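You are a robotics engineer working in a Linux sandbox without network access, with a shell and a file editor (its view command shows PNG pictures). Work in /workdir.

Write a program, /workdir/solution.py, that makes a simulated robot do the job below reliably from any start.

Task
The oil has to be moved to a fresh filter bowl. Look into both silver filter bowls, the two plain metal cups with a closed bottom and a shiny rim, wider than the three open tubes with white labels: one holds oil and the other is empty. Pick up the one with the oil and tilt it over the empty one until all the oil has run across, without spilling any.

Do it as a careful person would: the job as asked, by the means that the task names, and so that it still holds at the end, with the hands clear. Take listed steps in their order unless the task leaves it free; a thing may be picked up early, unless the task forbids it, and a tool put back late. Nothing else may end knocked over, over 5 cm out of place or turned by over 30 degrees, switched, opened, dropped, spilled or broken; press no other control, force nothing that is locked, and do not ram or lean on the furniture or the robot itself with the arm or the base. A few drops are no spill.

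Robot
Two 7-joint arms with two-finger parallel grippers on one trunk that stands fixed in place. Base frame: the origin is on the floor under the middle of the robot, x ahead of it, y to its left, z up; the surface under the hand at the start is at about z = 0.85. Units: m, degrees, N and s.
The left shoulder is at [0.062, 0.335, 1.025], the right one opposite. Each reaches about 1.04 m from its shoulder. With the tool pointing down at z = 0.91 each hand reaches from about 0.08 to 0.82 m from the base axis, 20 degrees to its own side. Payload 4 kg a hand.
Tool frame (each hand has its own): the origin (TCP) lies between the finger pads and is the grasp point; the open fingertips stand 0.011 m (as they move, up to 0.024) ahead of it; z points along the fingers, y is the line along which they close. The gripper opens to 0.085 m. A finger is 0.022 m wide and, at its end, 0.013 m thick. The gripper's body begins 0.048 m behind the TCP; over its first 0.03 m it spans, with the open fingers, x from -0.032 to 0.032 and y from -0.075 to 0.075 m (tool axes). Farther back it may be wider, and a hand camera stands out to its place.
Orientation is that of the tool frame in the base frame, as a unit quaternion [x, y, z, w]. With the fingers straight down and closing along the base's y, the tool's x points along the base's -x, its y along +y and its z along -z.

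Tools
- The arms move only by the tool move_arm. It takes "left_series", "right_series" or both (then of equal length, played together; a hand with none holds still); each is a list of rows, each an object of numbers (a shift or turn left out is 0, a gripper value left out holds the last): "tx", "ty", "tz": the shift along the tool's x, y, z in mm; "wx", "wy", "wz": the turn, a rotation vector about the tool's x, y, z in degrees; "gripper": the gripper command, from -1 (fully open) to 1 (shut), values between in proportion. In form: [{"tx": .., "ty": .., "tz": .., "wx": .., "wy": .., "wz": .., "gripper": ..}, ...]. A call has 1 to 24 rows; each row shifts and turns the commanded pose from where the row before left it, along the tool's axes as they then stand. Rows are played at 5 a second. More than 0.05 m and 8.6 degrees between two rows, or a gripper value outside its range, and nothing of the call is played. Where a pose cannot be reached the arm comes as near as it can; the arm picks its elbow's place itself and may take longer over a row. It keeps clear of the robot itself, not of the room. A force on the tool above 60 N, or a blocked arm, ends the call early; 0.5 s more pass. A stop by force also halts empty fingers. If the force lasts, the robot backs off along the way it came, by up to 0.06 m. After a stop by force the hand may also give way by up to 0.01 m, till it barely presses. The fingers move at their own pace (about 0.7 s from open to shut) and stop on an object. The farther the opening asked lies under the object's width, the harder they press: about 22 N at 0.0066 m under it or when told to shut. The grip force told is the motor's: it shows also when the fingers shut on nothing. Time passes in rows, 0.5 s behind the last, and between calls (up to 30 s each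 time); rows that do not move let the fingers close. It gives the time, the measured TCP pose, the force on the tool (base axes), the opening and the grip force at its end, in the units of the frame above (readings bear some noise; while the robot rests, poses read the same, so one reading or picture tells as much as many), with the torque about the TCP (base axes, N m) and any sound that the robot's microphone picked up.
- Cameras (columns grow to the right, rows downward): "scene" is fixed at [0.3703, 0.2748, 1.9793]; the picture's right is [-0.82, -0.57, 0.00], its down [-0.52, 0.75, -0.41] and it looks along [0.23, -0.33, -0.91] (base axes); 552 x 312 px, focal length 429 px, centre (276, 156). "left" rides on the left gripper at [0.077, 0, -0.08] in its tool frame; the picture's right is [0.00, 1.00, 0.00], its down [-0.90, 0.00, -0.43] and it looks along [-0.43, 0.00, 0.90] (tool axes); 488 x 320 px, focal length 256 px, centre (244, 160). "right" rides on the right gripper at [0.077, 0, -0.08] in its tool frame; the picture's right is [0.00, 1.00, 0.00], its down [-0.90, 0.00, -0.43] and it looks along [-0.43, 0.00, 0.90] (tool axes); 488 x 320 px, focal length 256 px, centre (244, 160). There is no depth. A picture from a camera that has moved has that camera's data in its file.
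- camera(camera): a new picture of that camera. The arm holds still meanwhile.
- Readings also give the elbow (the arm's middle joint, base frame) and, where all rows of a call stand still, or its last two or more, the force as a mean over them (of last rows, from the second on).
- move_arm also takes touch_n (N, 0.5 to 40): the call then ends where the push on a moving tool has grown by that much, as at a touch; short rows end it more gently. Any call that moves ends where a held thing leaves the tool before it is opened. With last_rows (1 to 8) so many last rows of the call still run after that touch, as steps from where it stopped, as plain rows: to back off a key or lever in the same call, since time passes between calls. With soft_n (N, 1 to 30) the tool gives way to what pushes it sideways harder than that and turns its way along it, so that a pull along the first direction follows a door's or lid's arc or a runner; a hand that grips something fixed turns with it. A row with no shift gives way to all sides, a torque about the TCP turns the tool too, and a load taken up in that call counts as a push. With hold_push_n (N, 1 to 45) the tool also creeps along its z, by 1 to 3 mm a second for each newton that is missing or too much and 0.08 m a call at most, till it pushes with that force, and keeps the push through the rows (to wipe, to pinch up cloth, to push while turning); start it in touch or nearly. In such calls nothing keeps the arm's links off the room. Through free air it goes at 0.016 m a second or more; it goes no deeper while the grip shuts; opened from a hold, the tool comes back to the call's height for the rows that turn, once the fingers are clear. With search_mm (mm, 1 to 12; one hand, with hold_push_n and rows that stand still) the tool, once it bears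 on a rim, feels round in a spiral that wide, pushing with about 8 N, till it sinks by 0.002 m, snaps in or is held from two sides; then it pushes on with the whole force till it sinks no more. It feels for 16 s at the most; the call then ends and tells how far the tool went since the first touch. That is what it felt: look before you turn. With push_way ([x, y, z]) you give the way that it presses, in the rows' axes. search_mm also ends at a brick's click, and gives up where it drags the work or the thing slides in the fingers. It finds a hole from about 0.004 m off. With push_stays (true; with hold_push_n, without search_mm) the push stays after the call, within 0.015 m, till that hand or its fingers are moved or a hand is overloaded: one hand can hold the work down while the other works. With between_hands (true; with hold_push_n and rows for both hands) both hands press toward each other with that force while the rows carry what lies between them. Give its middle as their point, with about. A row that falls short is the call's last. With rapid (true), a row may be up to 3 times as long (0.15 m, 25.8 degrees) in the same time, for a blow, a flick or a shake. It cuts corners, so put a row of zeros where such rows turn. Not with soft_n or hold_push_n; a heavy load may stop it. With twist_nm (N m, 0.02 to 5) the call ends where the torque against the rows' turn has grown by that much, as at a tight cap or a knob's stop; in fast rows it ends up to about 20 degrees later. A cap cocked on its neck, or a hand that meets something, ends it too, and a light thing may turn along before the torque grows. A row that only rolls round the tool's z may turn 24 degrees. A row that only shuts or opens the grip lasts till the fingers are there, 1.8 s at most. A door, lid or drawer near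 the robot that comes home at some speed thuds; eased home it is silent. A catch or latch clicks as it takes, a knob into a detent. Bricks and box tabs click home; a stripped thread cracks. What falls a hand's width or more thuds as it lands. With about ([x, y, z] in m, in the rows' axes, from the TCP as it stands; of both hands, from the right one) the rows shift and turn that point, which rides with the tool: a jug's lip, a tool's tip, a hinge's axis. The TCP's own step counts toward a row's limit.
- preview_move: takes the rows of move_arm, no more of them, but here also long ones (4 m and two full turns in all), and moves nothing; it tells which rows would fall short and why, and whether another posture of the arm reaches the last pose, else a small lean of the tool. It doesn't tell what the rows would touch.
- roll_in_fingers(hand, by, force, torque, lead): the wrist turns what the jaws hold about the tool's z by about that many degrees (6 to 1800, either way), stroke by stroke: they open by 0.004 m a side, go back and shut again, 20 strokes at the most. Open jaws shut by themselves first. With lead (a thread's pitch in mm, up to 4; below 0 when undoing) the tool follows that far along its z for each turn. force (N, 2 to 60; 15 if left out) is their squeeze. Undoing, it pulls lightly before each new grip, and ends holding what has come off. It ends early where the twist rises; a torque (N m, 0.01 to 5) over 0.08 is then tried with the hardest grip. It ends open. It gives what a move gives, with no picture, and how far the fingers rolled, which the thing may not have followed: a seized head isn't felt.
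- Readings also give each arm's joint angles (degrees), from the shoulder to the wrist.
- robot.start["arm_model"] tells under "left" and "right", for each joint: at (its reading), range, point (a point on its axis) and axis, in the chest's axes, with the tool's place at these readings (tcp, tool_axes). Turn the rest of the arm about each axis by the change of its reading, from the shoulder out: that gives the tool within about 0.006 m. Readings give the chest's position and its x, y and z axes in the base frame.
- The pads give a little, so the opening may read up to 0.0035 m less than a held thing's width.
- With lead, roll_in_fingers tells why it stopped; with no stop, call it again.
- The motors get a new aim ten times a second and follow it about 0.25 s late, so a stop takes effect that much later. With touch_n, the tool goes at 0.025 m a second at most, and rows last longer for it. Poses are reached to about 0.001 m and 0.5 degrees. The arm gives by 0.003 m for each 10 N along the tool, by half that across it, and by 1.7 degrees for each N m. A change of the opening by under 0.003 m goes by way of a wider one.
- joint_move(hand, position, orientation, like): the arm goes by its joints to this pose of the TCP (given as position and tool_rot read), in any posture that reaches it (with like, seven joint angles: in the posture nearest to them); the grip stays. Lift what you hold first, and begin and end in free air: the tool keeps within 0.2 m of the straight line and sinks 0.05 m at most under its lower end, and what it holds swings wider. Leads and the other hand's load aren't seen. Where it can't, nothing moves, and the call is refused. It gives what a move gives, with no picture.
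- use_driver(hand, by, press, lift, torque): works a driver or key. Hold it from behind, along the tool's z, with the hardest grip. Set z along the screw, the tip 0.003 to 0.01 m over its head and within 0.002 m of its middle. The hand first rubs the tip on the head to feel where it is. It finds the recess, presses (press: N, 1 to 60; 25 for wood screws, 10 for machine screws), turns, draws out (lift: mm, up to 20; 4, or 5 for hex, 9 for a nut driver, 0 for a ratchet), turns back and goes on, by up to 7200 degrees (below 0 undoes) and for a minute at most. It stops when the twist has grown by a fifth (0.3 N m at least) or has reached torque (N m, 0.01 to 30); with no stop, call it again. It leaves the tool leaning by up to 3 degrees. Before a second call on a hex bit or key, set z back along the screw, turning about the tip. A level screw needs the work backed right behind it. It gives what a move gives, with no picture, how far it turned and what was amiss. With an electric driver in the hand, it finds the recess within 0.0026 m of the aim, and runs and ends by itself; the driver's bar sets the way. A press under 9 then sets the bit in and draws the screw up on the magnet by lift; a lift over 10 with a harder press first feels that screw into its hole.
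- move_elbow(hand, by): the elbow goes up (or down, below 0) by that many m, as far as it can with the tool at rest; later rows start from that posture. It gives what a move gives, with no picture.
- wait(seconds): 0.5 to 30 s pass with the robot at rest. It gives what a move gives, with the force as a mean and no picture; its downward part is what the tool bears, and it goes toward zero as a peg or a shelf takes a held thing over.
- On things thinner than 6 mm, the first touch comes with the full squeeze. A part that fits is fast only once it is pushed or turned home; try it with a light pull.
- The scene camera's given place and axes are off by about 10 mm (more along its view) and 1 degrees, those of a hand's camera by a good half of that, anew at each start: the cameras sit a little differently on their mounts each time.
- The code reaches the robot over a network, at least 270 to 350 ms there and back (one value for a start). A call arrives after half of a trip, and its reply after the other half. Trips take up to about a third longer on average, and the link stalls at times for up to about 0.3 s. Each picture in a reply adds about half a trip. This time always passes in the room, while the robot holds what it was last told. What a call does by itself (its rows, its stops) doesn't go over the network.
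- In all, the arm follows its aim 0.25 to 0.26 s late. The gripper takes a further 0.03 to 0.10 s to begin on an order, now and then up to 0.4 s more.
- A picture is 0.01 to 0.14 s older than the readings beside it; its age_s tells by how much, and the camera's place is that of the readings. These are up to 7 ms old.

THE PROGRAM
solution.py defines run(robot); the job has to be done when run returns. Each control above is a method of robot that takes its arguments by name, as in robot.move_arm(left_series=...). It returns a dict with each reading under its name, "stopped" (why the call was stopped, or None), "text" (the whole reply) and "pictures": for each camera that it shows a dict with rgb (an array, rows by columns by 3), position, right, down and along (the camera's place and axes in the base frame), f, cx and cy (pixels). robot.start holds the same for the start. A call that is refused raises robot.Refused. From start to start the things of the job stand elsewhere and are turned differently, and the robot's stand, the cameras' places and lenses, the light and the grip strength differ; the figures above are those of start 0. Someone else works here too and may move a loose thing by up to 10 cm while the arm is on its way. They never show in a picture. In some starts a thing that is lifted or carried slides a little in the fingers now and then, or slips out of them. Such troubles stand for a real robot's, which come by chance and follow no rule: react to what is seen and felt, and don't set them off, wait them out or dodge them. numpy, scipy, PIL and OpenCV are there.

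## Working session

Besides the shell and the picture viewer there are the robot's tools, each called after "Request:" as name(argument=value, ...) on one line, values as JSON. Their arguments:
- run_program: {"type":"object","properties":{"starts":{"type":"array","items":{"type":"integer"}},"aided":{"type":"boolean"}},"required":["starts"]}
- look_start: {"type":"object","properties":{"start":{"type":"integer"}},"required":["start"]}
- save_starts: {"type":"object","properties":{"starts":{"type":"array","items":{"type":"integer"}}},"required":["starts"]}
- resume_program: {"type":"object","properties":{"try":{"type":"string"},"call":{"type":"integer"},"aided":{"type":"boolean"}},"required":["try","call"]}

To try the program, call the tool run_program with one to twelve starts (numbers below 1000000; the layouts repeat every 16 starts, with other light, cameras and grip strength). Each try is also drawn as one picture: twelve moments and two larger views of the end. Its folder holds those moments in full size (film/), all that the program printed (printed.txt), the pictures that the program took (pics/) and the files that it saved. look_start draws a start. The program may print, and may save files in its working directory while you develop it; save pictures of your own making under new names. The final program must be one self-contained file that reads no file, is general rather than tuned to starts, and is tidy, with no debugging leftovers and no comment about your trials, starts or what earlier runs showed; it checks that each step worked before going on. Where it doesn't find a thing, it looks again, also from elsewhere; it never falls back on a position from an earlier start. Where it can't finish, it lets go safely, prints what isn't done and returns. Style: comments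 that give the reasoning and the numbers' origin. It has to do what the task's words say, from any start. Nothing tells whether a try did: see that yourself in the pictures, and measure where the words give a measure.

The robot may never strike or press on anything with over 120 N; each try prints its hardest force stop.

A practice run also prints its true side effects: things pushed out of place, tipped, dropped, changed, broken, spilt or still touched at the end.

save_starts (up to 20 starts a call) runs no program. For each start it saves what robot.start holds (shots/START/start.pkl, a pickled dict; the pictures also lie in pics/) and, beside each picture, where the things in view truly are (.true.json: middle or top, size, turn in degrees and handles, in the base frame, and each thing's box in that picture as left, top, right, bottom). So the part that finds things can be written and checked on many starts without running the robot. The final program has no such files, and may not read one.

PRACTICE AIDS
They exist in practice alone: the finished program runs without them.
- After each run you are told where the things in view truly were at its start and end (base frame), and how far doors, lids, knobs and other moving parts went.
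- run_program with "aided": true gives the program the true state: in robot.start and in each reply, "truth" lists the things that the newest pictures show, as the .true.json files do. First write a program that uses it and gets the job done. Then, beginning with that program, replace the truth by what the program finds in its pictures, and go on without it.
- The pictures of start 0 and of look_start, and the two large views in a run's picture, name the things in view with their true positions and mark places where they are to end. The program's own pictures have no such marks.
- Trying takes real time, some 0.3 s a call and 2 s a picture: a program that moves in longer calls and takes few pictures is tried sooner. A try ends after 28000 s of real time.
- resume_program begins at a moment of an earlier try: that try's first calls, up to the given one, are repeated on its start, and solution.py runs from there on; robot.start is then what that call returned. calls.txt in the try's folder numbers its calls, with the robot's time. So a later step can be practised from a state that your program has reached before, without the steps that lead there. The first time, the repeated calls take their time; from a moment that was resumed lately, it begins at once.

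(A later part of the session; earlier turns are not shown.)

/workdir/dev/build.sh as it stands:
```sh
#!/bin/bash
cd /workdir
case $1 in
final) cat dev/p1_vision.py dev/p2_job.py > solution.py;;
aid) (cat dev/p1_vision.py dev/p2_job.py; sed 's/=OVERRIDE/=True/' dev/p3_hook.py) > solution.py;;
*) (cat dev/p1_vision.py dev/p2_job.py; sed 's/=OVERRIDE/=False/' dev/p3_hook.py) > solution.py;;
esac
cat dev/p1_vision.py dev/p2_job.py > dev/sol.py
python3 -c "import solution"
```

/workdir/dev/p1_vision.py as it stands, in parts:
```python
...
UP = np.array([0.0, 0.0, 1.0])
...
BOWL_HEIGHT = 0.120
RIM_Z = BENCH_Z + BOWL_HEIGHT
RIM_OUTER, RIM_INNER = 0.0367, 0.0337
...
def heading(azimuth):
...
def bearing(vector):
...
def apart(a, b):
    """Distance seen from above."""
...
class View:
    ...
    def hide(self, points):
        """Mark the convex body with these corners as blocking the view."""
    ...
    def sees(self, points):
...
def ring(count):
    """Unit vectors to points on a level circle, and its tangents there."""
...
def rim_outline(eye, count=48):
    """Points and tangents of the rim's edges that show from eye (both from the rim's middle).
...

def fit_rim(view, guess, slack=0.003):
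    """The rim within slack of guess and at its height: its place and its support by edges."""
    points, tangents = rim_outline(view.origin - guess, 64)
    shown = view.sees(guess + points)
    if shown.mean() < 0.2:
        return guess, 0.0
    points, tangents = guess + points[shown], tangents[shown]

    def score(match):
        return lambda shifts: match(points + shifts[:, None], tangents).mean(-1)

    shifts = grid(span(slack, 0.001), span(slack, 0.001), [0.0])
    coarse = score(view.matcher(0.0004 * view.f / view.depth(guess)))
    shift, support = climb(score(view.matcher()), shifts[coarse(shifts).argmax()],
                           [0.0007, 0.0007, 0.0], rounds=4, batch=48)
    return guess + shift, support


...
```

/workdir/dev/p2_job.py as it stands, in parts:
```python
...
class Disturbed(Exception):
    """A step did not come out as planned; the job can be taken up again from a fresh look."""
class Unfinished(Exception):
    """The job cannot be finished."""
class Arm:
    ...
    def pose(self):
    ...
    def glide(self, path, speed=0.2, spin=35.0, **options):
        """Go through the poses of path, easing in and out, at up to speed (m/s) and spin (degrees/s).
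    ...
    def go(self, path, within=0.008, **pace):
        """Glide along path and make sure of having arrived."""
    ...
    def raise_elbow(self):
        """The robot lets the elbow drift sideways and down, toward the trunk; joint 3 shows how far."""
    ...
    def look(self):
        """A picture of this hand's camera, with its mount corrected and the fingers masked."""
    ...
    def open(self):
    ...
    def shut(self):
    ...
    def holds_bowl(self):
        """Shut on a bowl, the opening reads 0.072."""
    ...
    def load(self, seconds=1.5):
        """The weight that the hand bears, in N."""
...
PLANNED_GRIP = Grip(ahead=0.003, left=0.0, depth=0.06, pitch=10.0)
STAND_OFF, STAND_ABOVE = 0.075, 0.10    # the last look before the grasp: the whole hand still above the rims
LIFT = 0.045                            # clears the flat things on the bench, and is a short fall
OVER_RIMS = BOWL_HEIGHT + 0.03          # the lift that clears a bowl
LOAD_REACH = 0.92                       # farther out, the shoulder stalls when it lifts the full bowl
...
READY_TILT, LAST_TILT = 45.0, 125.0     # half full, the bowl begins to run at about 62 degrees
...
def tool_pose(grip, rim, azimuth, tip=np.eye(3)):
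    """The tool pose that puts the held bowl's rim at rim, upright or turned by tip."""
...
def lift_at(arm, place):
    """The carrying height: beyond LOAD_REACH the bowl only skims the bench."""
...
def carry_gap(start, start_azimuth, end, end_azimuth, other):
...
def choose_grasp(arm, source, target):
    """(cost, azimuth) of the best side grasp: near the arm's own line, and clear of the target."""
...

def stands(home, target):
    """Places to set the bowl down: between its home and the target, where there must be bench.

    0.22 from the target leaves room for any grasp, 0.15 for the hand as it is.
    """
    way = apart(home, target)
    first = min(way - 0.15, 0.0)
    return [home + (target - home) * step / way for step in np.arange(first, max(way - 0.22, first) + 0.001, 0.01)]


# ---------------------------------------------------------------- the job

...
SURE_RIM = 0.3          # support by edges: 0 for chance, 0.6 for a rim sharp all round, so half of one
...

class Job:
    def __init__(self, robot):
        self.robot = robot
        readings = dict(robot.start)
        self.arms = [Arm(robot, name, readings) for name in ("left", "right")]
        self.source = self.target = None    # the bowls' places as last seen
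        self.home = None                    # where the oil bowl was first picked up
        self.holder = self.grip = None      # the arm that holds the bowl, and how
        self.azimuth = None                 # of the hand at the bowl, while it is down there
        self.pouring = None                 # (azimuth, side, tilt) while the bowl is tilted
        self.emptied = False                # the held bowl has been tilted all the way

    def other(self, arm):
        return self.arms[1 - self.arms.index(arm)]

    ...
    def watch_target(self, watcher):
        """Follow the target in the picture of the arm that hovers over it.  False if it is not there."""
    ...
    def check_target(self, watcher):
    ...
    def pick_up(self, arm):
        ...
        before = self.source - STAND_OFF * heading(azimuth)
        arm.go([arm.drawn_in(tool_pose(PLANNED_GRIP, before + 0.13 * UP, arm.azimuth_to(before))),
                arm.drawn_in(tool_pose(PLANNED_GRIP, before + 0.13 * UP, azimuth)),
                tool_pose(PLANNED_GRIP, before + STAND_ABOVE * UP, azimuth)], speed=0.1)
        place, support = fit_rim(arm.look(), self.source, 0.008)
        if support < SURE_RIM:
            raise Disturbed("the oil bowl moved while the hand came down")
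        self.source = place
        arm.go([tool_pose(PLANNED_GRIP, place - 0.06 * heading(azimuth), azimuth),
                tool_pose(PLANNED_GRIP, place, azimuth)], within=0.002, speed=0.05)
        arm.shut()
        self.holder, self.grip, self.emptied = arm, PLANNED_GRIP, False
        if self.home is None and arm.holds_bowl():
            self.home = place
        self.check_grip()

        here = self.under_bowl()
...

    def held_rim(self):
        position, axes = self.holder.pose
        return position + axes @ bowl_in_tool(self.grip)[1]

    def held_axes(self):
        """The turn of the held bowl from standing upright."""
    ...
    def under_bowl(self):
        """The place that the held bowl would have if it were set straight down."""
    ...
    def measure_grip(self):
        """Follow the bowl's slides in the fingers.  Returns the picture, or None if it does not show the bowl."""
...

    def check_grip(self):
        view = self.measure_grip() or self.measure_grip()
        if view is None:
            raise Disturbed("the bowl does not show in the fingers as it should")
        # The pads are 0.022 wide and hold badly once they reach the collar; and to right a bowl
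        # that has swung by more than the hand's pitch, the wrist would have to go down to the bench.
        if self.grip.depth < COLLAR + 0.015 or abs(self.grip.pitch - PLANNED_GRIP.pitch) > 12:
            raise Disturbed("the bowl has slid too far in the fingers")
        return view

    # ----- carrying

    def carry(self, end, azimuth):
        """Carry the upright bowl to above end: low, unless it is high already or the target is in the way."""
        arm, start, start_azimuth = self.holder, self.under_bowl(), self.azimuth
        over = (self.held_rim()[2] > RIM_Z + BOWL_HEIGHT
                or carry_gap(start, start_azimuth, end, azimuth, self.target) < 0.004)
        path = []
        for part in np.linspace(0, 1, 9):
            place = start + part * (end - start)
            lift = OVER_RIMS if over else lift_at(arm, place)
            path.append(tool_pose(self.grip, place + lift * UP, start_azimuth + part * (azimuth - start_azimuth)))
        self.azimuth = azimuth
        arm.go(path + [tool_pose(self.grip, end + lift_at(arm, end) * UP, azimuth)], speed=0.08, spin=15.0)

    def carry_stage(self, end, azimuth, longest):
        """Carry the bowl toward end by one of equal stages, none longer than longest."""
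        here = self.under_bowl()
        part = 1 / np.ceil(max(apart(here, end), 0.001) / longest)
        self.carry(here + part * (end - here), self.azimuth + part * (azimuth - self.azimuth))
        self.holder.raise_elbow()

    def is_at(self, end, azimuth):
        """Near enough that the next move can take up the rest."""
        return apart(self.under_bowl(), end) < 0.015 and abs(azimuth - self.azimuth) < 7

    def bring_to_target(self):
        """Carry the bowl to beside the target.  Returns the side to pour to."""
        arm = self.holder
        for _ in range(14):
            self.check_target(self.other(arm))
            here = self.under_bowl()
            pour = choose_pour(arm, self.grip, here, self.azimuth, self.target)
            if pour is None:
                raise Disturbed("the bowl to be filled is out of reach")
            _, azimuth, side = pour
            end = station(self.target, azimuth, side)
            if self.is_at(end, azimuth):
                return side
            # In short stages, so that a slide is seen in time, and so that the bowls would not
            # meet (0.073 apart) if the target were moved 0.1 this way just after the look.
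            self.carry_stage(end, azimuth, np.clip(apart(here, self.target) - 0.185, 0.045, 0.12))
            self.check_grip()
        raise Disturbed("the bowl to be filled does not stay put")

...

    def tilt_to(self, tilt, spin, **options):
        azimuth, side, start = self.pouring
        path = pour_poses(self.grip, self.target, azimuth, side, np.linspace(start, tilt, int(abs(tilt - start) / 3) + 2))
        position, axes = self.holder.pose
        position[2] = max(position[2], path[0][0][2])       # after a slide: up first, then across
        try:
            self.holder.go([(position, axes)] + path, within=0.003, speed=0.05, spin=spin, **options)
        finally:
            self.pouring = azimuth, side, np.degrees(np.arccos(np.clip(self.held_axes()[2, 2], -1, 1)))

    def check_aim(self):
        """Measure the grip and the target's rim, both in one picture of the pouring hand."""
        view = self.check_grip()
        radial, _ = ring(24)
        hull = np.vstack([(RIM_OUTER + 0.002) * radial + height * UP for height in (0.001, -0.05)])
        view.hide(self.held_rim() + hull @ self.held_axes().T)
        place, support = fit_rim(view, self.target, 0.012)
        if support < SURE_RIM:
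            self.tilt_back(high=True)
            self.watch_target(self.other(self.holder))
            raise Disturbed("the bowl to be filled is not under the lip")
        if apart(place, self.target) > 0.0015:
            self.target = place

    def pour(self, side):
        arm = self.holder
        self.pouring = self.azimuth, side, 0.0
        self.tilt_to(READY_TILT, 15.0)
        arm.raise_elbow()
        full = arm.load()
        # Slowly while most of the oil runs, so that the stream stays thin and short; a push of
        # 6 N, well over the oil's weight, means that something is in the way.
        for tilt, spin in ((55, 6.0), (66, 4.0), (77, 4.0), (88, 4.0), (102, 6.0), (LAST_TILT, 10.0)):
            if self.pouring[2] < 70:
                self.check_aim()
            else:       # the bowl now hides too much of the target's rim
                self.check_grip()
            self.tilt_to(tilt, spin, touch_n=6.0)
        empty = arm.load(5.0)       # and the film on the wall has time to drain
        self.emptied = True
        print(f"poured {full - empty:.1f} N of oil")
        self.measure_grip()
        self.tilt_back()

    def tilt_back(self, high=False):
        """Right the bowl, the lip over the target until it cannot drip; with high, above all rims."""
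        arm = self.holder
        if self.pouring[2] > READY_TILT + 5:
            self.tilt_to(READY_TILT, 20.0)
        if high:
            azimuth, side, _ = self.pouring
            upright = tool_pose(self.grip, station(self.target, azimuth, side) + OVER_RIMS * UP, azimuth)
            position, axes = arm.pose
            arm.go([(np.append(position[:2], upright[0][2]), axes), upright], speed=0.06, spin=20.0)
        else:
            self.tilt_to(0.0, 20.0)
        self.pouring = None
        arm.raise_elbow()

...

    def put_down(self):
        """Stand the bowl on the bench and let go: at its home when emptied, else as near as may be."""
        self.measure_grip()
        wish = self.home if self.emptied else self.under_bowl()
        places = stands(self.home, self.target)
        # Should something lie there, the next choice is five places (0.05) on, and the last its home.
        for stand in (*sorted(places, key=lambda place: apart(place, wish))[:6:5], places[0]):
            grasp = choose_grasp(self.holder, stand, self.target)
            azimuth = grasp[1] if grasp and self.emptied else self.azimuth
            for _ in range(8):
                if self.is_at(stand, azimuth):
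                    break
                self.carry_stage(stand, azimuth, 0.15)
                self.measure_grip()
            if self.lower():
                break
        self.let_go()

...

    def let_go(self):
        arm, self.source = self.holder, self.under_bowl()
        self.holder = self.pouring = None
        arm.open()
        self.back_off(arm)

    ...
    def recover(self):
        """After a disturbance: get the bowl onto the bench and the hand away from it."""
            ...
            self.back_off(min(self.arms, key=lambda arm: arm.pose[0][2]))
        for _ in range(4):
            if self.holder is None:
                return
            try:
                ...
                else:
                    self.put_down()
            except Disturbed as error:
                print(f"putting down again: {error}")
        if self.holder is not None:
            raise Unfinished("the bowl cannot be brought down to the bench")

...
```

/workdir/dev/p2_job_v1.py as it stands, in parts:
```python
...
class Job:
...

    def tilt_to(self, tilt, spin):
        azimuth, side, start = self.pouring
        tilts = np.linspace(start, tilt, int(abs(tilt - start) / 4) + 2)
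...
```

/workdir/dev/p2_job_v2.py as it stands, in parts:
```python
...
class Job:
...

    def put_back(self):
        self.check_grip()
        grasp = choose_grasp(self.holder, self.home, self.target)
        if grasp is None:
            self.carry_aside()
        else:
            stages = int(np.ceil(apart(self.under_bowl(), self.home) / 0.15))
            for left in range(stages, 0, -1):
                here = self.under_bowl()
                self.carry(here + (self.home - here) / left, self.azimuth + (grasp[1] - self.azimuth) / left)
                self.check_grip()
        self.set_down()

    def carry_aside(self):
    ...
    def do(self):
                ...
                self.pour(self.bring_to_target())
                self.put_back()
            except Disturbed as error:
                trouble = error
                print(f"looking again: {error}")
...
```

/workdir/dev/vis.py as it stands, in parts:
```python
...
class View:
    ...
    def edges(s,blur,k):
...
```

```bash
cd /workdir/dev && cp p2_job.py p2_job_v3.py && cat > /tmp/edit.py <<'EOF'
s = open('/workdir/dev/p2_job.py').read()
def rep(a, b):
    global s
    assert s.count(a) == 1, (s.count(a), a)
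    s = s.replace(a, b)
def between(a, b, new):
    global s
    assert s.count(a) == 1 and s.count(b) == 1, (a, b, s.count(a), s.count(b))
    s = s[:s.index(a)] + new + s[s.index(b):]

rep('''LIFT = 0.045                            # clears the flat things on the bench, and is a short fall
''', '''LIFT = 0.035                            # so low that a slipping bowl stands before the pads are at its collar
''')
between('def stands(home, target):', '# ---------------------------------------------------------------- the job', '')
rep('''        self.emptied = False                # the held bowl has been tilted all the way
''', '')
between('''        arm.go([tool_pose(PLANNED_GRIP, place - 0.06 * heading(azimuth), azimuth),''', '    def held_rim(self):', '''        arm.go([tool_pose(PLANNED_GRIP, place - 0.06 * heading(azimuth), azimuth)], speed=0.05)
        self.take(arm, place)
        self.keep_hold()

    def take(self, arm, place):
        """Bring the open fingers round the bowl that stands at place, and shut them."""
        arm.go([tool_pose(PLANNED_GRIP, place, self.azimuth)], within=0.002, speed=0.05)
        arm.shut()
        self.holder, self.grip = arm, PLANNED_GRIP
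        if self.home is None and arm.holds_bowl():
            self.home = place

    # ----- holding

''')
between('    def check_grip(self):', '    def is_at(self, end, azimuth):', '''    def check_grip(self):
        view = self.measure_grip() or self.measure_grip()
        if view is None:
            raise Disturbed("the bowl does not show in the fingers as it should")
        return view

    def slid(self):
        """How far the bowl is from the planned grip; a degree of swing counts as 2 mm."""
        off = np.subtract(self.grip, PLANNED_GRIP)
        return max(np.linalg.norm(off[:3]), 0.002 * abs(off[3]))

    def keep_hold(self):
        """See that the upright bowl sits well in the fingers, at carrying height.

        A grip that has given would lose the bowl on the next move, so the bowl is then stood
        on the bench right where it is, and taken anew.
        """
        arm = self.holder
        for _ in range(12):
            self.check_grip()
            here = self.under_bowl()
            lift = lift_at(arm, here)
            if self.slid() > FIRM_SLIDE:
                print(f"gripping anew: the bowl has slid by {self.slid():.3f} m")
                self.stand()
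                arm.open()
                self.take(arm, self.under_bowl())
            elif self.held_rim()[2] < RIM_Z + lift - 0.004:
                arm.go([tool_pose(self.grip, here + lift * UP, self.azimuth)], within=0.003, speed=0.05)
            else:
                return
        raise Disturbed("the bowl keeps sliding in the fingers")

    def lower(self):
        """Lower the upright bowl till something takes it: a change of 4 N, about its weight when full."""
        self.holder.glide([tool_pose(self.grip, self.under_bowl() - 0.012 * UP, self.azimuth)], speed=0.015, touch_n=4.0)

    def stand(self):
        self.lower()
        self.check_grip()
        if abs(self.held_rim()[2] - RIM_Z) > 0.006:
            raise Disturbed("the bowl does not come to stand on the bench")

    # ----- carrying

    def carry_toward(self, end, end_azimuth, longest):
        """Carry the upright bowl toward end by one of equal stages, none longer than longest.

        It goes low, unless it is high already or the target is in the way.
        """
        arm, start, start_azimuth, grip = self.holder, self.under_bowl(), self.azimuth, self.grip
        share = 1 / np.ceil(max(apart(start, end), 0.001) / longest)
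        way, swing = share * (end - start), share * (end_azimuth - start_azimuth)
        over = (self.held_rim()[2] > RIM_Z + BOWL_HEIGHT
                or carry_gap(start, start_azimuth, start + way, start_azimuth + swing, self.target) < 0.004)
        path = []
        for part, high in [(part, over) for part in np.linspace(0, 1, 5)] + [(1, False)]:
            place = start + part * way
            lift = OVER_RIMS if high else lift_at(arm, place)
            path.append(tool_pose(grip, place + lift * UP, start_azimuth + part * swing))
        # 1.5 N is less than the empty bowl weighs, so the move ends if the bowl slips onto the bench.
        stopped = arm.glide(path, speed=0.05, spin=15.0, touch_n=1.5)
        self.azimuth = bearing(arm.pose[1][:, 2])
        self.keep_hold()
        if stopped and self.grip is grip and apart(start, self.under_bowl()) < 0.01:
            raise Disturbed(f"something is in the bowl's way: {stopped}")
        arm.raise_elbow()

''')
rep('''        for _ in range(14):
            self.check_target(self.other(arm))''', '''        for _ in range(MOST_STAGES):
            self.check_target(self.other(arm))''')
rep('''            # In short stages, so that a slide is seen in time, and so that the bowls would not
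            # meet (0.073 apart) if the target were moved 0.1 this way just after the look.
            self.carry_stage(end, azimuth, np.clip(apart(here, self.target) - 0.185, 0.045, 0.12))
            self.check_grip()
''', '''            # The bowls must not meet (0.073 apart) if the target is moved 0.1 this way after the look.
            self.carry_toward(end, azimuth, np.clip(apart(here, self.target) - 0.185, 0.045, STAGE))
''')
between('    def check_aim(self):', '    def tilt_back(self, high=False):', '''    def check_aim(self):
        """Measure the grip and the target's rim, both in one picture of the pouring hand."""
        view = self.check_grip()
        if self.slid() > MOST_SLIDE:
            raise Disturbed("the bowl has slid too far in the fingers")
        radial, _ = ring(24)
        hull = np.vstack([(RIM_OUTER + 0.002) * radial + height * UP for height in (0.001, -0.05)])
        view.hide(self.held_rim() + hull @ self.held_axes().T)
        if self.pouring[2] > 70 or not shown_outline(view, self.target):
            return      # too little of the rim shows past the bowl and the stream
        place, support = fit_rim(view, self.target, 0.012)
        if support < SURE_RIM:
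            self.tilt_back(high=True)
            self.watch_target(self.other(self.holder))
            raise Disturbed("the bowl to be filled is not under the lip")
        if apart(place, self.target) > 0.0015:
            self.target = place

    def pour(self, side):
        arm = self.holder
        self.pouring = self.azimuth, side, 0.0
        self.tilt_to(READY_TILT, 15.0)
        arm.raise_elbow()
        full = arm.load()
        # Slowly while most of the oil runs, so that the stream stays thin and short.
        for tilt, spin in ((55, 6.0), (66, 4.0), (77, 4.0), (88, 4.0), (102, 6.0), (LAST_TILT, 10.0)):
            self.check_aim()
            self.tilt_to(tilt, spin)
        empty = arm.load(5.0)       # and the film on the wall has time to drain
        print(f"poured {full - empty:.1f} N of oil")
        self.tilt_back()

''')
rep('''    def tilt_to(self, tilt, spin, **options):
''', '''    def tilt_to(self, tilt, spin):
''')
rep('''            self.holder.go([(position, axes)] + path, within=0.003, speed=0.05, spin=spin, **options)
''', '''            # A change of 6 N, more than the full bowl weighs, means that something is in the way.
            self.holder.go([(position, axes)] + path, within=0.003, speed=0.05, spin=spin, touch_n=6.0)
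''')
rep('''        if self.pouring[2] > READY_TILT + 5:
            self.tilt_to(READY_TILT, 20.0)
        if high:''', '''        if self.pouring[2] > READY_TILT + 5:
            self.measure_grip()
            self.tilt_to(READY_TILT, 20.0)
        self.measure_grip()
        if high:''')
rep('''        self.pouring = None
        arm.raise_elbow()

    # ----- putting down
''', '''        self.pouring = None

    # ----- putting down
''')
between('    def put_down(self):', '    def let_go(self):', '''    def put_back(self):
        """Stand the bowl at its home, or where it is if the target has come too near that; let go."""
        self.keep_hold()
        self.holder.raise_elbow()
        grasp = choose_grasp(self.holder, self.home, self.target)
        for _ in range(MOST_STAGES):
            if grasp is None or self.is_at(self.home, grasp[1]):
                break
            self.carry_toward(self.home, grasp[1], STAGE)
        self.stand()
        self.let_go()

''')
between('''        for _ in range(4):
            if self.holder is None:''', '''        if self.holder is not None:
            raise Unfinished("the bowl cannot''', '''        for tries_left in range(4, -1, -1):
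            if self.holder is None:
                return
            try:
                if not self.holder.holds_bowl():
                    self.let_go()
                elif self.pouring:
                    self.tilt_back()
                elif tries_left > 1:
                    self.put_back()
                else:
                    self.lower()
                    self.let_go()
            except Disturbed as error:
                print(f"putting down again: {error}")
''')
rep('''                self.put_down()
            except Disturbed as error:
                print(f"looking''', '''                self.put_back()
            except Disturbed as error:
                print(f"looking''')
rep('''

class Job:''', '''FIRM_SLIDE = 0.012      # upright, a fresh grip is cheap: take one after half a pad's width
MOST_SLIDE = 0.025      # tilted, go on till the pads, 0.022 wide, are within half of that of the collar
STAGE, MOST_STAGES = 0.1, 20    # the longest carry without a look at the grip


class Job:''')
open('/workdir/dev/p2_job.py', 'w').write(s)

s = open('/workdir/dev/p1_vision.py').read()
rep('''def fit_rim(view, guess, slack=0.003):
    """The rim within slack of guess and at its height: its place and its support by edges."""
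    points, tangents = rim_outline(view.origin - guess, 64)
    shown = view.sees(guess + points)
    if shown.mean() < 0.2:
        return guess, 0.0
    points, tangents = guess + points[shown], tangents[shown]
''', '''def shown_outline(view, place):
    """Points and tangents of what the picture shows of a rim at place; None if under a fifth of it."""
    points, tangents = rim_outline(view.origin - place, 64)
    shown = view.sees(place + points)
    return (place + points[shown], tangents[shown]) if shown.mean() > 0.2 else None


def fit_rim(view, guess, slack=0.003):
    """The rim within slack of guess and at its height: its place and its support by edges."""
    outline = shown_outline(view, guess)
    if outline is None:
        return guess, 0.0
    points, tangents = outline
''')
open('/workdir/dev/p1_vision.py', 'w').write(s)
EOF
python3 /tmp/edit.py && ./build.sh dev && sed -n '/^# -* the job/,$p' p2_job.py | sed -n '1,20p;125,420p'
```

```text
# ---------------------------------------------------------------- the job

Bowl = namedtuple("Bowl", "place oil")

WORK_MIDDLE, WORK_HALF = np.array([0.65, 0.0, RIM_Z]), 0.6     # all that the arms can reach ahead
MOVED = 0.13            # someone may move a bowl by 0.1; the scene camera is off by a few cm
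SURE_RIM = 0.3          # support by edges: 0 for chance, 0.6 for a rim sharp all round, so half of one
SAME_SIZE = 0.09        # about half way to the labelled tubes, which are a fifth narrower
HAS_OIL = 0.08          # oil fills a good third of the mouth in the picture; a highlight far less
FIRM_SLIDE = 0.012      # upright, a fresh grip is cheap: take one after half a pad's width
MOST_SLIDE = 0.025      # tilted, go on till the pads, 0.022 wide, are within half of that of the collar
STAGE, MOST_STAGES = 0.1, 20    # the longest carry without a look at the grip


class Job:
    def __init__(self, robot):
        self.robot = robot
        readings = dict(robot.start)
        self.arms = [Arm(robot, name, readings) for name in ("left", "right")]
        self.source = self.target = None    # the bowls' places as last seen
        if not options:
            raise Disturbed("no arm can both grasp the oil bowl and tilt it over the other")
        return min(options, key=lambda option: option[:2])[2]

    def watch_target(self, watcher):
        """Follow the target in the picture of the arm that hovers over it.  False if it is not there."""
        taken = self.source if self.holder is None else self.held_rim()
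        places = [place for place in self.spot(watcher.look(), self.target) if apart(place, taken) > 0.06]
        if places and apart(places[0], self.target) > 0.008:    # less is this far view's own error
            self.target = places[0]
        return bool(places)

    def check_target(self, watcher):
        if not (self.watch_target(watcher) or self.watch_target(watcher)):
            raise Disturbed("the bowl to be filled is not where it was")

    def pick_up(self, arm):
        watcher = self.other(arm)
        if apart(arm.pose[0], self.source) > 0.15:
            self.hover(arm, self.source)
        self.hover(watcher, self.target)
        arm.go([arm.look_pose(self.source, LOW)])
        self.check_target(watcher)
        places = [p for p in self.spot(arm.look(), self.source) if apart(p, self.target) > 0.06]
        if not places:
            raise Disturbed("the oil bowl is not where it was")
        self.source = places[0]
        grasp = choose_grasp(arm, self.source, self.target)
        if grasp is None:
            raise Disturbed("the oil bowl cannot be grasped where it stands")

        # Down to just before the bowl, and measure it once more from there.  The wrist passes
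        # through its straight position on the way, which is smooth only in the arm's own plane.
        arm.raise_elbow()
        azimuth = self.azimuth = grasp[1]
        before = self.source - STAND_OFF * heading(azimuth)
        arm.go([arm.drawn_in(tool_pose(PLANNED_GRIP, before + 0.13 * UP, arm.azimuth_to(before))),
                arm.drawn_in(tool_pose(PLANNED_GRIP, before + 0.13 * UP, azimuth)),
                tool_pose(PLANNED_GRIP, before + STAND_ABOVE * UP, azimuth)], speed=0.1)
        place, support = fit_rim(arm.look(), self.source, 0.008)
        if support < SURE_RIM:
            raise Disturbed("the oil bowl moved while the hand came down")
        self.source = place
        arm.go([tool_pose(PLANNED_GRIP, place - 0.06 * heading(azimuth), azimuth)], speed=0.05)
        self.take(arm, place)
        self.keep_hold()

    def take(self, arm, place):
        """Bring the open fingers round the bowl that stands at place, and shut them."""
        arm.go([tool_pose(PLANNED_GRIP, place, self.azimuth)], within=0.002, speed=0.05)
        arm.shut()
        self.holder, self.grip = arm, PLANNED_GRIP
        if self.home is None and arm.holds_bowl():
            self.home = place

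    # ----- holding

    def held_rim(self):
        position, axes = self.holder.pose
        return position + axes @ bowl_in_tool(self.grip)[1]

    def held_axes(self):
        """The turn of the held bowl from standing upright."""
        return self.holder.pose[1] @ facing(0.0, self.grip.pitch).T

    def under_bowl(self):
        """The place that the held bowl would have if it were set straight down."""
        return np.append(self.held_rim()[:2], RIM_Z)

    def measure_grip(self):
        """Follow the bowl's slides in the fingers.  Returns the picture, or None if it does not show the bowl."""
        arm = self.holder
        if not arm.holds_bowl():
            raise Disturbed("the bowl is not in the fingers")
        view = arm.look()
        grip, support = fit_grip(view, *arm.pose, self.grip)
        if support < SURE_RIM:
            return None
        # Less than this is the measurement's own scatter.
        if np.linalg.norm(np.subtract(grip, self.grip)[:3]) > 0.002 or abs(grip.pitch - self.grip.pitch) > 2.5:
            self.grip = grip
        return view

    def check_grip(self):
        view = self.measure_grip() or self.measure_grip()
        if view is None:
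            raise Disturbed("the bowl does not show in the fingers as it should")
        return view

    def slid(self):
        """How far the bowl is from the planned grip; a degree of swing counts as 2 mm."""
        off = np.subtract(self.grip, PLANNED_GRIP)
        return max(np.linalg.norm(off[:3]), 0.002 * abs(off[3]))

    def keep_hold(self):
        """See that the upright bowl sits well in the fingers, at carrying height.

        A grip that has given would lose the bowl on the next move, so the bowl is then stood
        on the bench right where it is, and taken anew.
        """
        arm = self.holder
        for _ in range(12):
            self.check_grip()
            here = self.under_bowl()
            lift = lift_at(arm, here)
            if self.slid() > FIRM_SLIDE:
                print(f"gripping anew: the bowl has slid by {self.slid():.3f} m")
                self.stand()
                arm.open()
                self.take(arm, self.under_bowl())
            elif self.held_rim()[2] < RIM_Z + lift - 0.004:
                arm.go([tool_pose(self.grip, here + lift * UP, self.azimuth)], within=0.003, speed=0.05)
            else:
                return
        raise Disturbed("the bowl keeps sliding in the fingers")

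    def lower(self):
        """Lower the upright bowl till something takes it: a change of 4 N, about its weight when full."""
        self.holder.glide([tool_pose(self.grip, self.under_bowl() - 0.012 * UP, self.azimuth)], speed=0.015, touch_n=4.0)

    def stand(self):
        self.lower()
        self.check_grip()
        if abs(self.held_rim()[2] - RIM_Z) > 0.006:
            raise Disturbed("the bowl does not come to stand on the bench")

    # ----- carrying

    def carry_toward(self, end, end_azimuth, longest):
        """Carry the upright bowl toward end by one of equal stages, none longer than longest.

        It goes low, unless it is high already or the target is in the way.
        """
        arm, start, start_azimuth, grip = self.holder, self.under_bowl(), self.azimuth, self.grip
        share = 1 / np.ceil(max(apart(start, end), 0.001) / longest)
        way, swing = share * (end - start), share * (end_azimuth - start_azimuth)
        over = (self.held_rim()[2] > RIM_Z + BOWL_HEIGHT
                or carry_gap(start, start_azimuth, start + way, start_azimuth + swing, self.target) < 0.004)
        path = []
        for part, high in [(part, over) for part in np.linspace(0, 1, 5)] + [(1, False)]:
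            place = start + part * way
            lift = OVER_RIMS if high else lift_at(arm, place)
            path.append(tool_pose(grip, place + lift * UP, start_azimuth + part * swing))
        # 1.5 N is less than the empty bowl weighs, so the move ends if the bowl slips onto the bench.
        stopped = arm.glide(path, speed=0.05, spin=15.0, touch_n=1.5)
        self.azimuth = bearing(arm.pose[1][:, 2])
        self.keep_hold()
        if stopped and self.grip is grip and apart(start, self.under_bowl()) < 0.01:
            raise Disturbed(f"something is in the bowl's way: {stopped}")
        arm.raise_elbow()

    def is_at(self, end, azimuth):
        """Near enough that the next move can take up the rest."""
        return apart(self.under_bowl(), end) < 0.015 and abs(azimuth - self.azimuth) < 7

    def bring_to_target(self):
        """Carry the bowl to beside the target.  Returns the side to pour to."""
        arm = self.holder
        for _ in range(MOST_STAGES):
            self.check_target(self.other(arm))
            here = self.under_bowl()
            pour = choose_pour(arm, self.grip, here, self.azimuth, self.target)
            if pour is None:
                raise Disturbed("the bowl to be filled is out of reach")
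            _, azimuth, side = pour
            end = station(self.target, azimuth, side)
            if self.is_at(end, azimuth):
                return side
            # The bowls must not meet (0.073 apart) if the target is moved 0.1 this way after the look.
            self.carry_toward(end, azimuth, np.clip(apart(here, self.target) - 0.185, 0.045, STAGE))
        raise Disturbed("the bowl to be filled does not stay put")

    # ----- pouring

    def tilt_to(self, tilt, spin):
        azimuth, side, start = self.pouring
        path = pour_poses(self.grip, self.target, azimuth, side, np.linspace(start, tilt, int(abs(tilt - start) / 3) + 2))
        position, axes = self.holder.pose
        position[2] = max(position[2], path[0][0][2])       # after a slide: up first, then across
        try:
            # A change of 6 N, more than the full bowl weighs, means that something is in the way.
            self.holder.go([(position, axes)] + path, within=0.003, speed=0.05, spin=spin, touch_n=6.0)
        finally:
            self.pouring = azimuth, side, np.degrees(np.arccos(np.clip(self.held_axes()[2, 2], -1, 1)))

    def check_aim(self):
        """Measure the grip and the target's rim, both in one picture of the pouring hand."""
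        view = self.check_grip()
        if self.slid() > MOST_SLIDE:
            raise Disturbed("the bowl has slid too far in the fingers")
        radial, _ = ring(24)
        hull = np.vstack([(RIM_OUTER + 0.002) * radial + height * UP for height in (0.001, -0.05)])
        view.hide(self.held_rim() + hull @ self.held_axes().T)
        if self.pouring[2] > 70 or not shown_outline(view, self.target):
            return      # too little of the rim shows past the bowl and the stream
        place, support = fit_rim(view, self.target, 0.012)
        if support < SURE_RIM:
            self.tilt_back(high=True)
            self.watch_target(self.other(self.holder))
            raise Disturbed("the bowl to be filled is not under the lip")
        if apart(place, self.target) > 0.0015:
            self.target = place

    def pour(self, side):
        arm = self.holder
        self.pouring = self.azimuth, side, 0.0
        self.tilt_to(READY_TILT, 15.0)
        arm.raise_elbow()
        full = arm.load()
        # Slowly while most of the oil runs, so that the stream stays thin and short.
        for tilt, spin in ((55, 6.0), (66, 4.0), (77, 4.0), (88, 4.0), (102, 6.0), (LAST_TILT, 10.0)):
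            self.check_aim()
            self.tilt_to(tilt, spin)
        empty = arm.load(5.0)       # and the film on the wall has time to drain
        print(f"poured {full - empty:.1f} N of oil")
        self.tilt_back()

    def tilt_back(self, high=False):
        """Right the bowl, the lip over the target until it cannot drip; with high, above all rims."""
        arm = self.holder
        if self.pouring[2] > READY_TILT + 5:
            self.measure_grip()
            self.tilt_to(READY_TILT, 20.0)
        self.measure_grip()
        if high:
            azimuth, side, _ = self.pouring
            upright = tool_pose(self.grip, station(self.target, azimuth, side) + OVER_RIMS * UP, azimuth)
            position, axes = arm.pose
            arm.go([(np.append(position[:2], upright[0][2]), axes), upright], speed=0.06, spin=20.0)
        else:
            self.tilt_to(0.0, 20.0)
        self.pouring = None

    # ----- putting down

    def put_back(self):
        """Stand the bowl at its home, or where it is if the target has come too near that; let go."""
        self.keep_hold()
        self.holder.raise_elbow()
        grasp = choose_grasp(self.holder, self.home, self.target)
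        for _ in range(MOST_STAGES):
            if grasp is None or self.is_at(self.home, grasp[1]):
                break
            self.carry_toward(self.home, grasp[1], STAGE)
        self.stand()
        self.let_go()

    def let_go(self):
        arm, self.source = self.holder, self.under_bowl()
        self.holder = self.pouring = None
        arm.open()
        self.back_off(arm)

    def back_off(self, arm):
        """Straight back till the fingers are clear of the bowl, then up."""
        position, axes = arm.pose
        back = position - STAND_OFF * heading(self.azimuth)
        self.azimuth = None
        above = np.append(back[:2], LOW)
        arm.glide([(back, axes), (above, axes), (above, facing(arm.azimuth_to(above), PLANNED_GRIP.pitch))], speed=0.08)
        arm.raise_elbow()

    def recover(self):
        """After a disturbance: get the bowl onto the bench and the hand away from it."""
        if self.holder is None and self.azimuth is not None:
            self.back_off(min(self.arms, key=lambda arm: arm.pose[0][2]))
        for tries_left in range(4, -1, -1):
            if self.holder is None:
                return
            try:
                if not self.holder.holds_bowl():
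                    self.let_go()
                elif self.pouring:
                    self.tilt_back()
                elif tries_left > 1:
                    self.put_back()
                else:
                    self.lower()
                    self.let_go()
            except Disturbed as error:
                print(f"putting down again: {error}")
        if self.holder is not None:
            raise Unfinished("the bowl cannot be brought down to the bench")

    # ----- all of it

    def do(self):
        for arm in self.arms:
            arm.park()
        for tries_left in range(6, -1, -1):
            in_source, in_target = self.survey()
            if in_source < HAS_OIL:
                if in_target < HAS_OIL:
                    raise Unfinished("no oil shows in either bowl")
                return
            if not tries_left:
```

Request:
run_program(starts=[15,23,12,19,4,14,30,31,32,33,34,35], aided=true)

```text
start 15: the program ran to its end; ended at 249 s after 111 calls; force stops 0; side effects: none; picture: runs/012_start15/film.png
truly, at the start (base frame, m): filter bowl middle [0.933, 0.193, 0.91], turned -151.0 degrees; filter bowl middle [0.501, -0.107, 0.91], turned -66.0 degrees
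truly, at the end (base frame, m): filter bowl middle [0.85, 0.138, 0.91], turned -175.0 degrees; filter bowl middle [0.501, -0.107, 0.91], turned -66.0 degrees; sponge middle [0.885, -0.008, 0.866]; nut middle [1.007, 0.04, 0.868], turned -95.0 degrees; nut middle [1.034, 0.067, 0.868], turned -135.0 degrees; metal sleeve middle [0.534, -0.442, 0.905], turned -123.0 degrees; steel parts dish middle [1.027, 0.048, 0.871], turned -135.0 degrees; nut middle [1.034, 0.039, 0.868], turned -115.0 degrees; filter housing middle [0.721, -0.346, 0.995], turned -131.0 degrees
truly, parts that move: sander trigger turns from 0 (shut) to 6 (open) degrees: -0 at the start, -0 to -0 on the way, -0 at the end; tare key slides from 0 (shut) to 2 (open) mm: -0 at the start, -0 to -0 on the way, -0 at the end; ultrasonic bath power button slides from 0 (shut) to 2 (open) mm: -0 at the start, -0 to -0 on the way, -0 at the end; ultrasonic bath timer knob turns from 0 (shut) to 270 (open) degrees: 0 at the start, 0 to 0 on the way, 0 at the end

start 23: the program ran to its end; ended at 172 s after 74 calls; force stops 0; side effects: none; picture: runs/012_start23/film.png
truly, at the start (base frame, m): filter bowl middle [0.856, 0.229, 0.91], turned -134.0 degrees; filter bowl middle [0.786, -0.084, 0.91], turned -11.0 degrees
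truly, at the end (base frame, m): filter bowl middle [0.847, 0.176, 0.91], turned -139.0 degrees; filter bowl middle [0.786, -0.084, 0.91], turned -11.0 degrees; filter housing middle [0.757, -0.382, 0.995], turned -131.0 degrees; sponge middle [0.933, -0.056, 0.866]
truly, parts that move: tare key slides from 0 (shut) to 2 (open) mm: -0 at the start, -0 to -0 on the way, -0 at the end

start 12: the program ran to its end; ended at 193 s after 79 calls; force stops 0; side effects: none; picture: runs/012_start12/film.png
truly, at the start (base frame, m): filter bowl middle [0.691, 0.122, 0.91], turned 135.0 degrees; filter bowl middle [0.431, -0.159, 0.91], turned 29.0 degrees
truly, at the end (base frame, m): filter bowl middle [0.691, 0.122, 0.91], turned 136.0 degrees; filter bowl middle [0.431, -0.159, 0.91], turned 29.0 degrees; metal sleeve middle [0.534, -0.442, 0.905], turned -123.0 degrees

start 19: the program ran to its end; ended at 199 s after 81 calls; force stops 0; side effects: none; picture: runs/012_start19/film.png
truly, at the start (base frame, m): filter bowl middle [0.808, -0.035, 0.91], turned 4.0 degrees; filter bowl middle [0.478, -0.223, 0.91], turned -175.0 degrees
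truly, at the end (base frame, m): filter bowl middle [0.807, -0.037, 0.91], turned 2.0 degrees; filter bowl middle [0.478, -0.223, 0.91], turned -175.0 degrees; sponge middle [0.904, -0.098, 0.866]; nut middle [1.026, -0.05, 0.868], turned -95.0 degrees; filter housing middle [0.721, -0.417, 0.995], turned -131.0 degrees
truly, parts that move: tare key slides from 0 (shut) to 2 (open) mm: -0 at the start, -0 to -0 on the way, -0 at the end

start 4: the program ran to its end; ended at 216 s after 100 calls; force stops 0; side effects: none; picture: runs/012_start4/film.png
truly, at the start (base frame, m): filter bowl middle [0.629, -0.073, 0.91], turned 138.0 degrees; filter bowl middle [0.559, -0.365, 0.91], turned -64.0 degrees
truly, at the end (base frame, m): filter bowl middle [0.63, -0.145, 0.91], turned 144.0 degrees; filter bowl middle [0.559, -0.365, 0.91], turned -64.0 degrees; filter housing middle [0.757, -0.452, 0.995], turned -131.0 degrees
truly, parts that move: tare key slides from 0 (shut) to 2 (open) mm: -0 at the start, -0 to -0 on the way, -0 at the end

start 14: the program ran to its end; ended at 509 s after 303 calls; force stops 0; side effects: none; picture: runs/012_start14/film.png
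truly, at the start (base frame, m): filter bowl middle [0.996, 0.057, 0.91], turned -44.0 degrees; filter bowl middle [0.564, -0.192, 0.91], turned 155.0 degrees
truly, at the end (base frame, m): filter bowl middle [0.988, 0.058, 0.91], turned -43.0 degrees; filter bowl middle [0.564, -0.192, 0.91], turned 155.0 degrees; metal sleeve middle [0.64, -0.477, 0.905], turned -123.0 degrees; sponge middle [1.013, -0.104, 0.866]
truly, parts that move: tare key slides from 0 (shut) to 2 (open) mm: -0 at the start, -0 to -0 on the way, -0 at the end; ultrasonic bath power button slides from 0 (shut) to 2 (open) mm: -0 at the start, -0 to -0 on the way, -0 at the end; ultrasonic bath timer knob turns from 0 (shut) to 270 (open) degrees: 0 at the start, 0 to 0 on the way, 0 at the end

start 30: the program ran to its end; ended at 419 s after 248 calls; force stops 0; side effects: none; picture: runs/012_start30/film.png
truly, at the start (base frame, m): filter bowl middle [0.996, 0.057, 0.91], turned -44.0 degrees; filter bowl middle [0.564, -0.192, 0.91], turned 155.0 degrees
truly, at the end (base frame, m): filter bowl middle [0.997, 0.06, 0.91], turned -42.0 degrees; filter bowl middle [0.564, -0.192, 0.91], turned 155.0 degrees; metal sleeve middle [0.64, -0.477, 0.905], turned -123.0 degrees; sponge middle [1.013, -0.104, 0.866]
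truly, parts that move: tare key slides from 0 (shut) to 2 (open) mm: -0 at the start, -0 to -0 on the way, -0 at the end; ultrasonic bath power button slides from 0 (shut) to 2 (open) mm: -0 at the start, -0 to -0 on the way, -0 at the end; ultrasonic bath timer knob turns from 0 (shut) to 270 (open) degrees: 0 at the start, 0 to 0 on the way, 0 at the end

start 31: the program ran to its end; ended at 209 s after 90 calls; force stops 0; side effects: none; picture: runs/012_start31/film.png
truly, at the start (base frame, m): filter bowl middle [0.933, 0.193, 0.91], turned -151.0 degrees; filter bowl middle [0.501, -0.107, 0.91], turned -66.0 degrees
truly, at the end (base frame, m): filter bowl middle [0.934, 0.194, 0.91], turned -147.0 degrees; filter bowl middle [0.501, -0.107, 0.91], turned -66.0 degrees; sponge middle [0.885, -0.008, 0.866]; nut middle [1.007, 0.04, 0.868], turned -95.0 degrees; nut middle [1.034, 0.067, 0.868], turned -135.0 degrees; steel parts dish middle [1.027, 0.048, 0.871], turned -135.0 degrees; nut middle [1.034, 0.039, 0.868], turned -115.0 degrees; metal sleeve middle [0.534, -0.442, 0.905], turned -123.0 degrees; filter housing middle [0.721, -0.346, 0.995], turned -131.0 degrees
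truly, parts that move: sander trigger turns from 0 (shut) to 6 (open) degrees: -0 at the start, -0 to -0 on the way, -0 at the end; ultrasonic bath power button slides from 0 (shut) to 2 (open) mm: -0 at the start, -0 to -0 on the way, -0 at the end; ultrasonic bath timer knob turns from 0 (shut) to 270 (open) degrees: 0 at the start, 0 to 0 on the way, 0 at the end; tare key slides from 0 (shut) to 2 (open) mm: -0 at the start, -0 to -0 on the way, -0 at the end

start 32: the program ran to its end; ended at 212 s after 88 calls; force stops 0; side effects: none; picture: runs/012_start32/film.png
truly, at the start (base frame, m): filter bowl middle [0.909, 0.235, 0.91], turned 160.0 degrees; filter bowl middle [0.506, -0.147, 0.91], turned -90.0 degrees
truly, at the end (base frame, m): filter bowl middle [0.91, 0.233, 0.91], turned 159.0 degrees; filter bowl middle [0.506, -0.147, 0.91], turned -90.0 degrees; metal sleeve middle [0.534, -0.442, 0.905], turned -123.0 degrees; filter housing middle [0.721, -0.346, 0.995], turned -131.0 degrees
truly, parts that move: sander trigger turns from 0 (shut) to 6 (open) degrees: -0 at the start, -0 to -0 on the way, -0 at the end; ultrasonic bath power button slides from 0 (shut) to 2 (open) mm: -0 at the start, -0 to -0 on the way, -0 at the end; ultrasonic bath timer knob turns from 0 (shut) to 270 (open) degrees: 0 at the start, 0 to 0 on the way, 0 at the end; tare key slides from 0 (shut) to 2 (open) mm: -0 at the start, -0 to -0 on the way, -0 at the end

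start 33: the program ran to its end; ended at 167 s after 69 calls; force stops 0; side effects: none; picture: runs/012_start33/film.png
truly, at the start (base frame, m): filter bowl middle [0.753, 0.067, 0.91], turned -14.0 degrees; filter bowl middle [0.646, -0.103, 0.91], turned -90.0 degrees
truly, at the end (base frame, m): filter bowl middle [0.754, 0.065, 0.91], turned -15.0 degrees; filter bowl middle [0.646, -0.103, 0.91], turned -90.0 degrees; filter housing middle [0.757, -0.382, 0.995], turned -131.0 degrees
truly, parts that move: tare key slides from 0 (shut) to 2 (open) mm: -0 at the start, -0 to -0 on the way, -0 at the end

start 34: the program ran to its end; ended at 215 s after 89 calls; force stops 0; side effects: none; picture: runs/012_start34/film.png
truly, at the start (base frame, m): filter bowl middle [0.916, 0.249, 0.91], turned 113.0 degrees; filter bowl middle [0.528, -0.11, 0.91], turned -115.0 degrees
truly, at the end (base frame, m): filter bowl middle [0.914, 0.25, 0.91], turned 123.0 degrees; filter bowl middle [0.528, -0.11, 0.91], turned -115.0 degrees
truly, parts that move: tare key slides from 0 (shut) to 2 (open) mm: -0 at the start, -0 to -0 on the way, -0 at the end

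start 35: the program ran to its end; ended at 192 s after 78 calls; force stops 0; side effects: none; picture: runs/012_start35/film.png
truly, at the start (base frame, m): filter bowl middle [0.808, -0.035, 0.91], turned 4.0 degrees; filter bowl middle [0.478, -0.223, 0.91], turned -175.0 degrees
truly, at the end (base frame, m): filter bowl middle [0.76, -0.062, 0.91], turned -7.0 degrees; filter bowl middle [0.478, -0.223, 0.91], turned -175.0 degrees; sponge middle [0.904, -0.098, 0.866]; filter housing middle [0.721, -0.417, 0.995], turned -131.0 degrees
truly, parts that move: tare key slides from 0 (shut) to 2 (open) mm: -0 at the start, -0 to -0 on the way, -0 at the end
```

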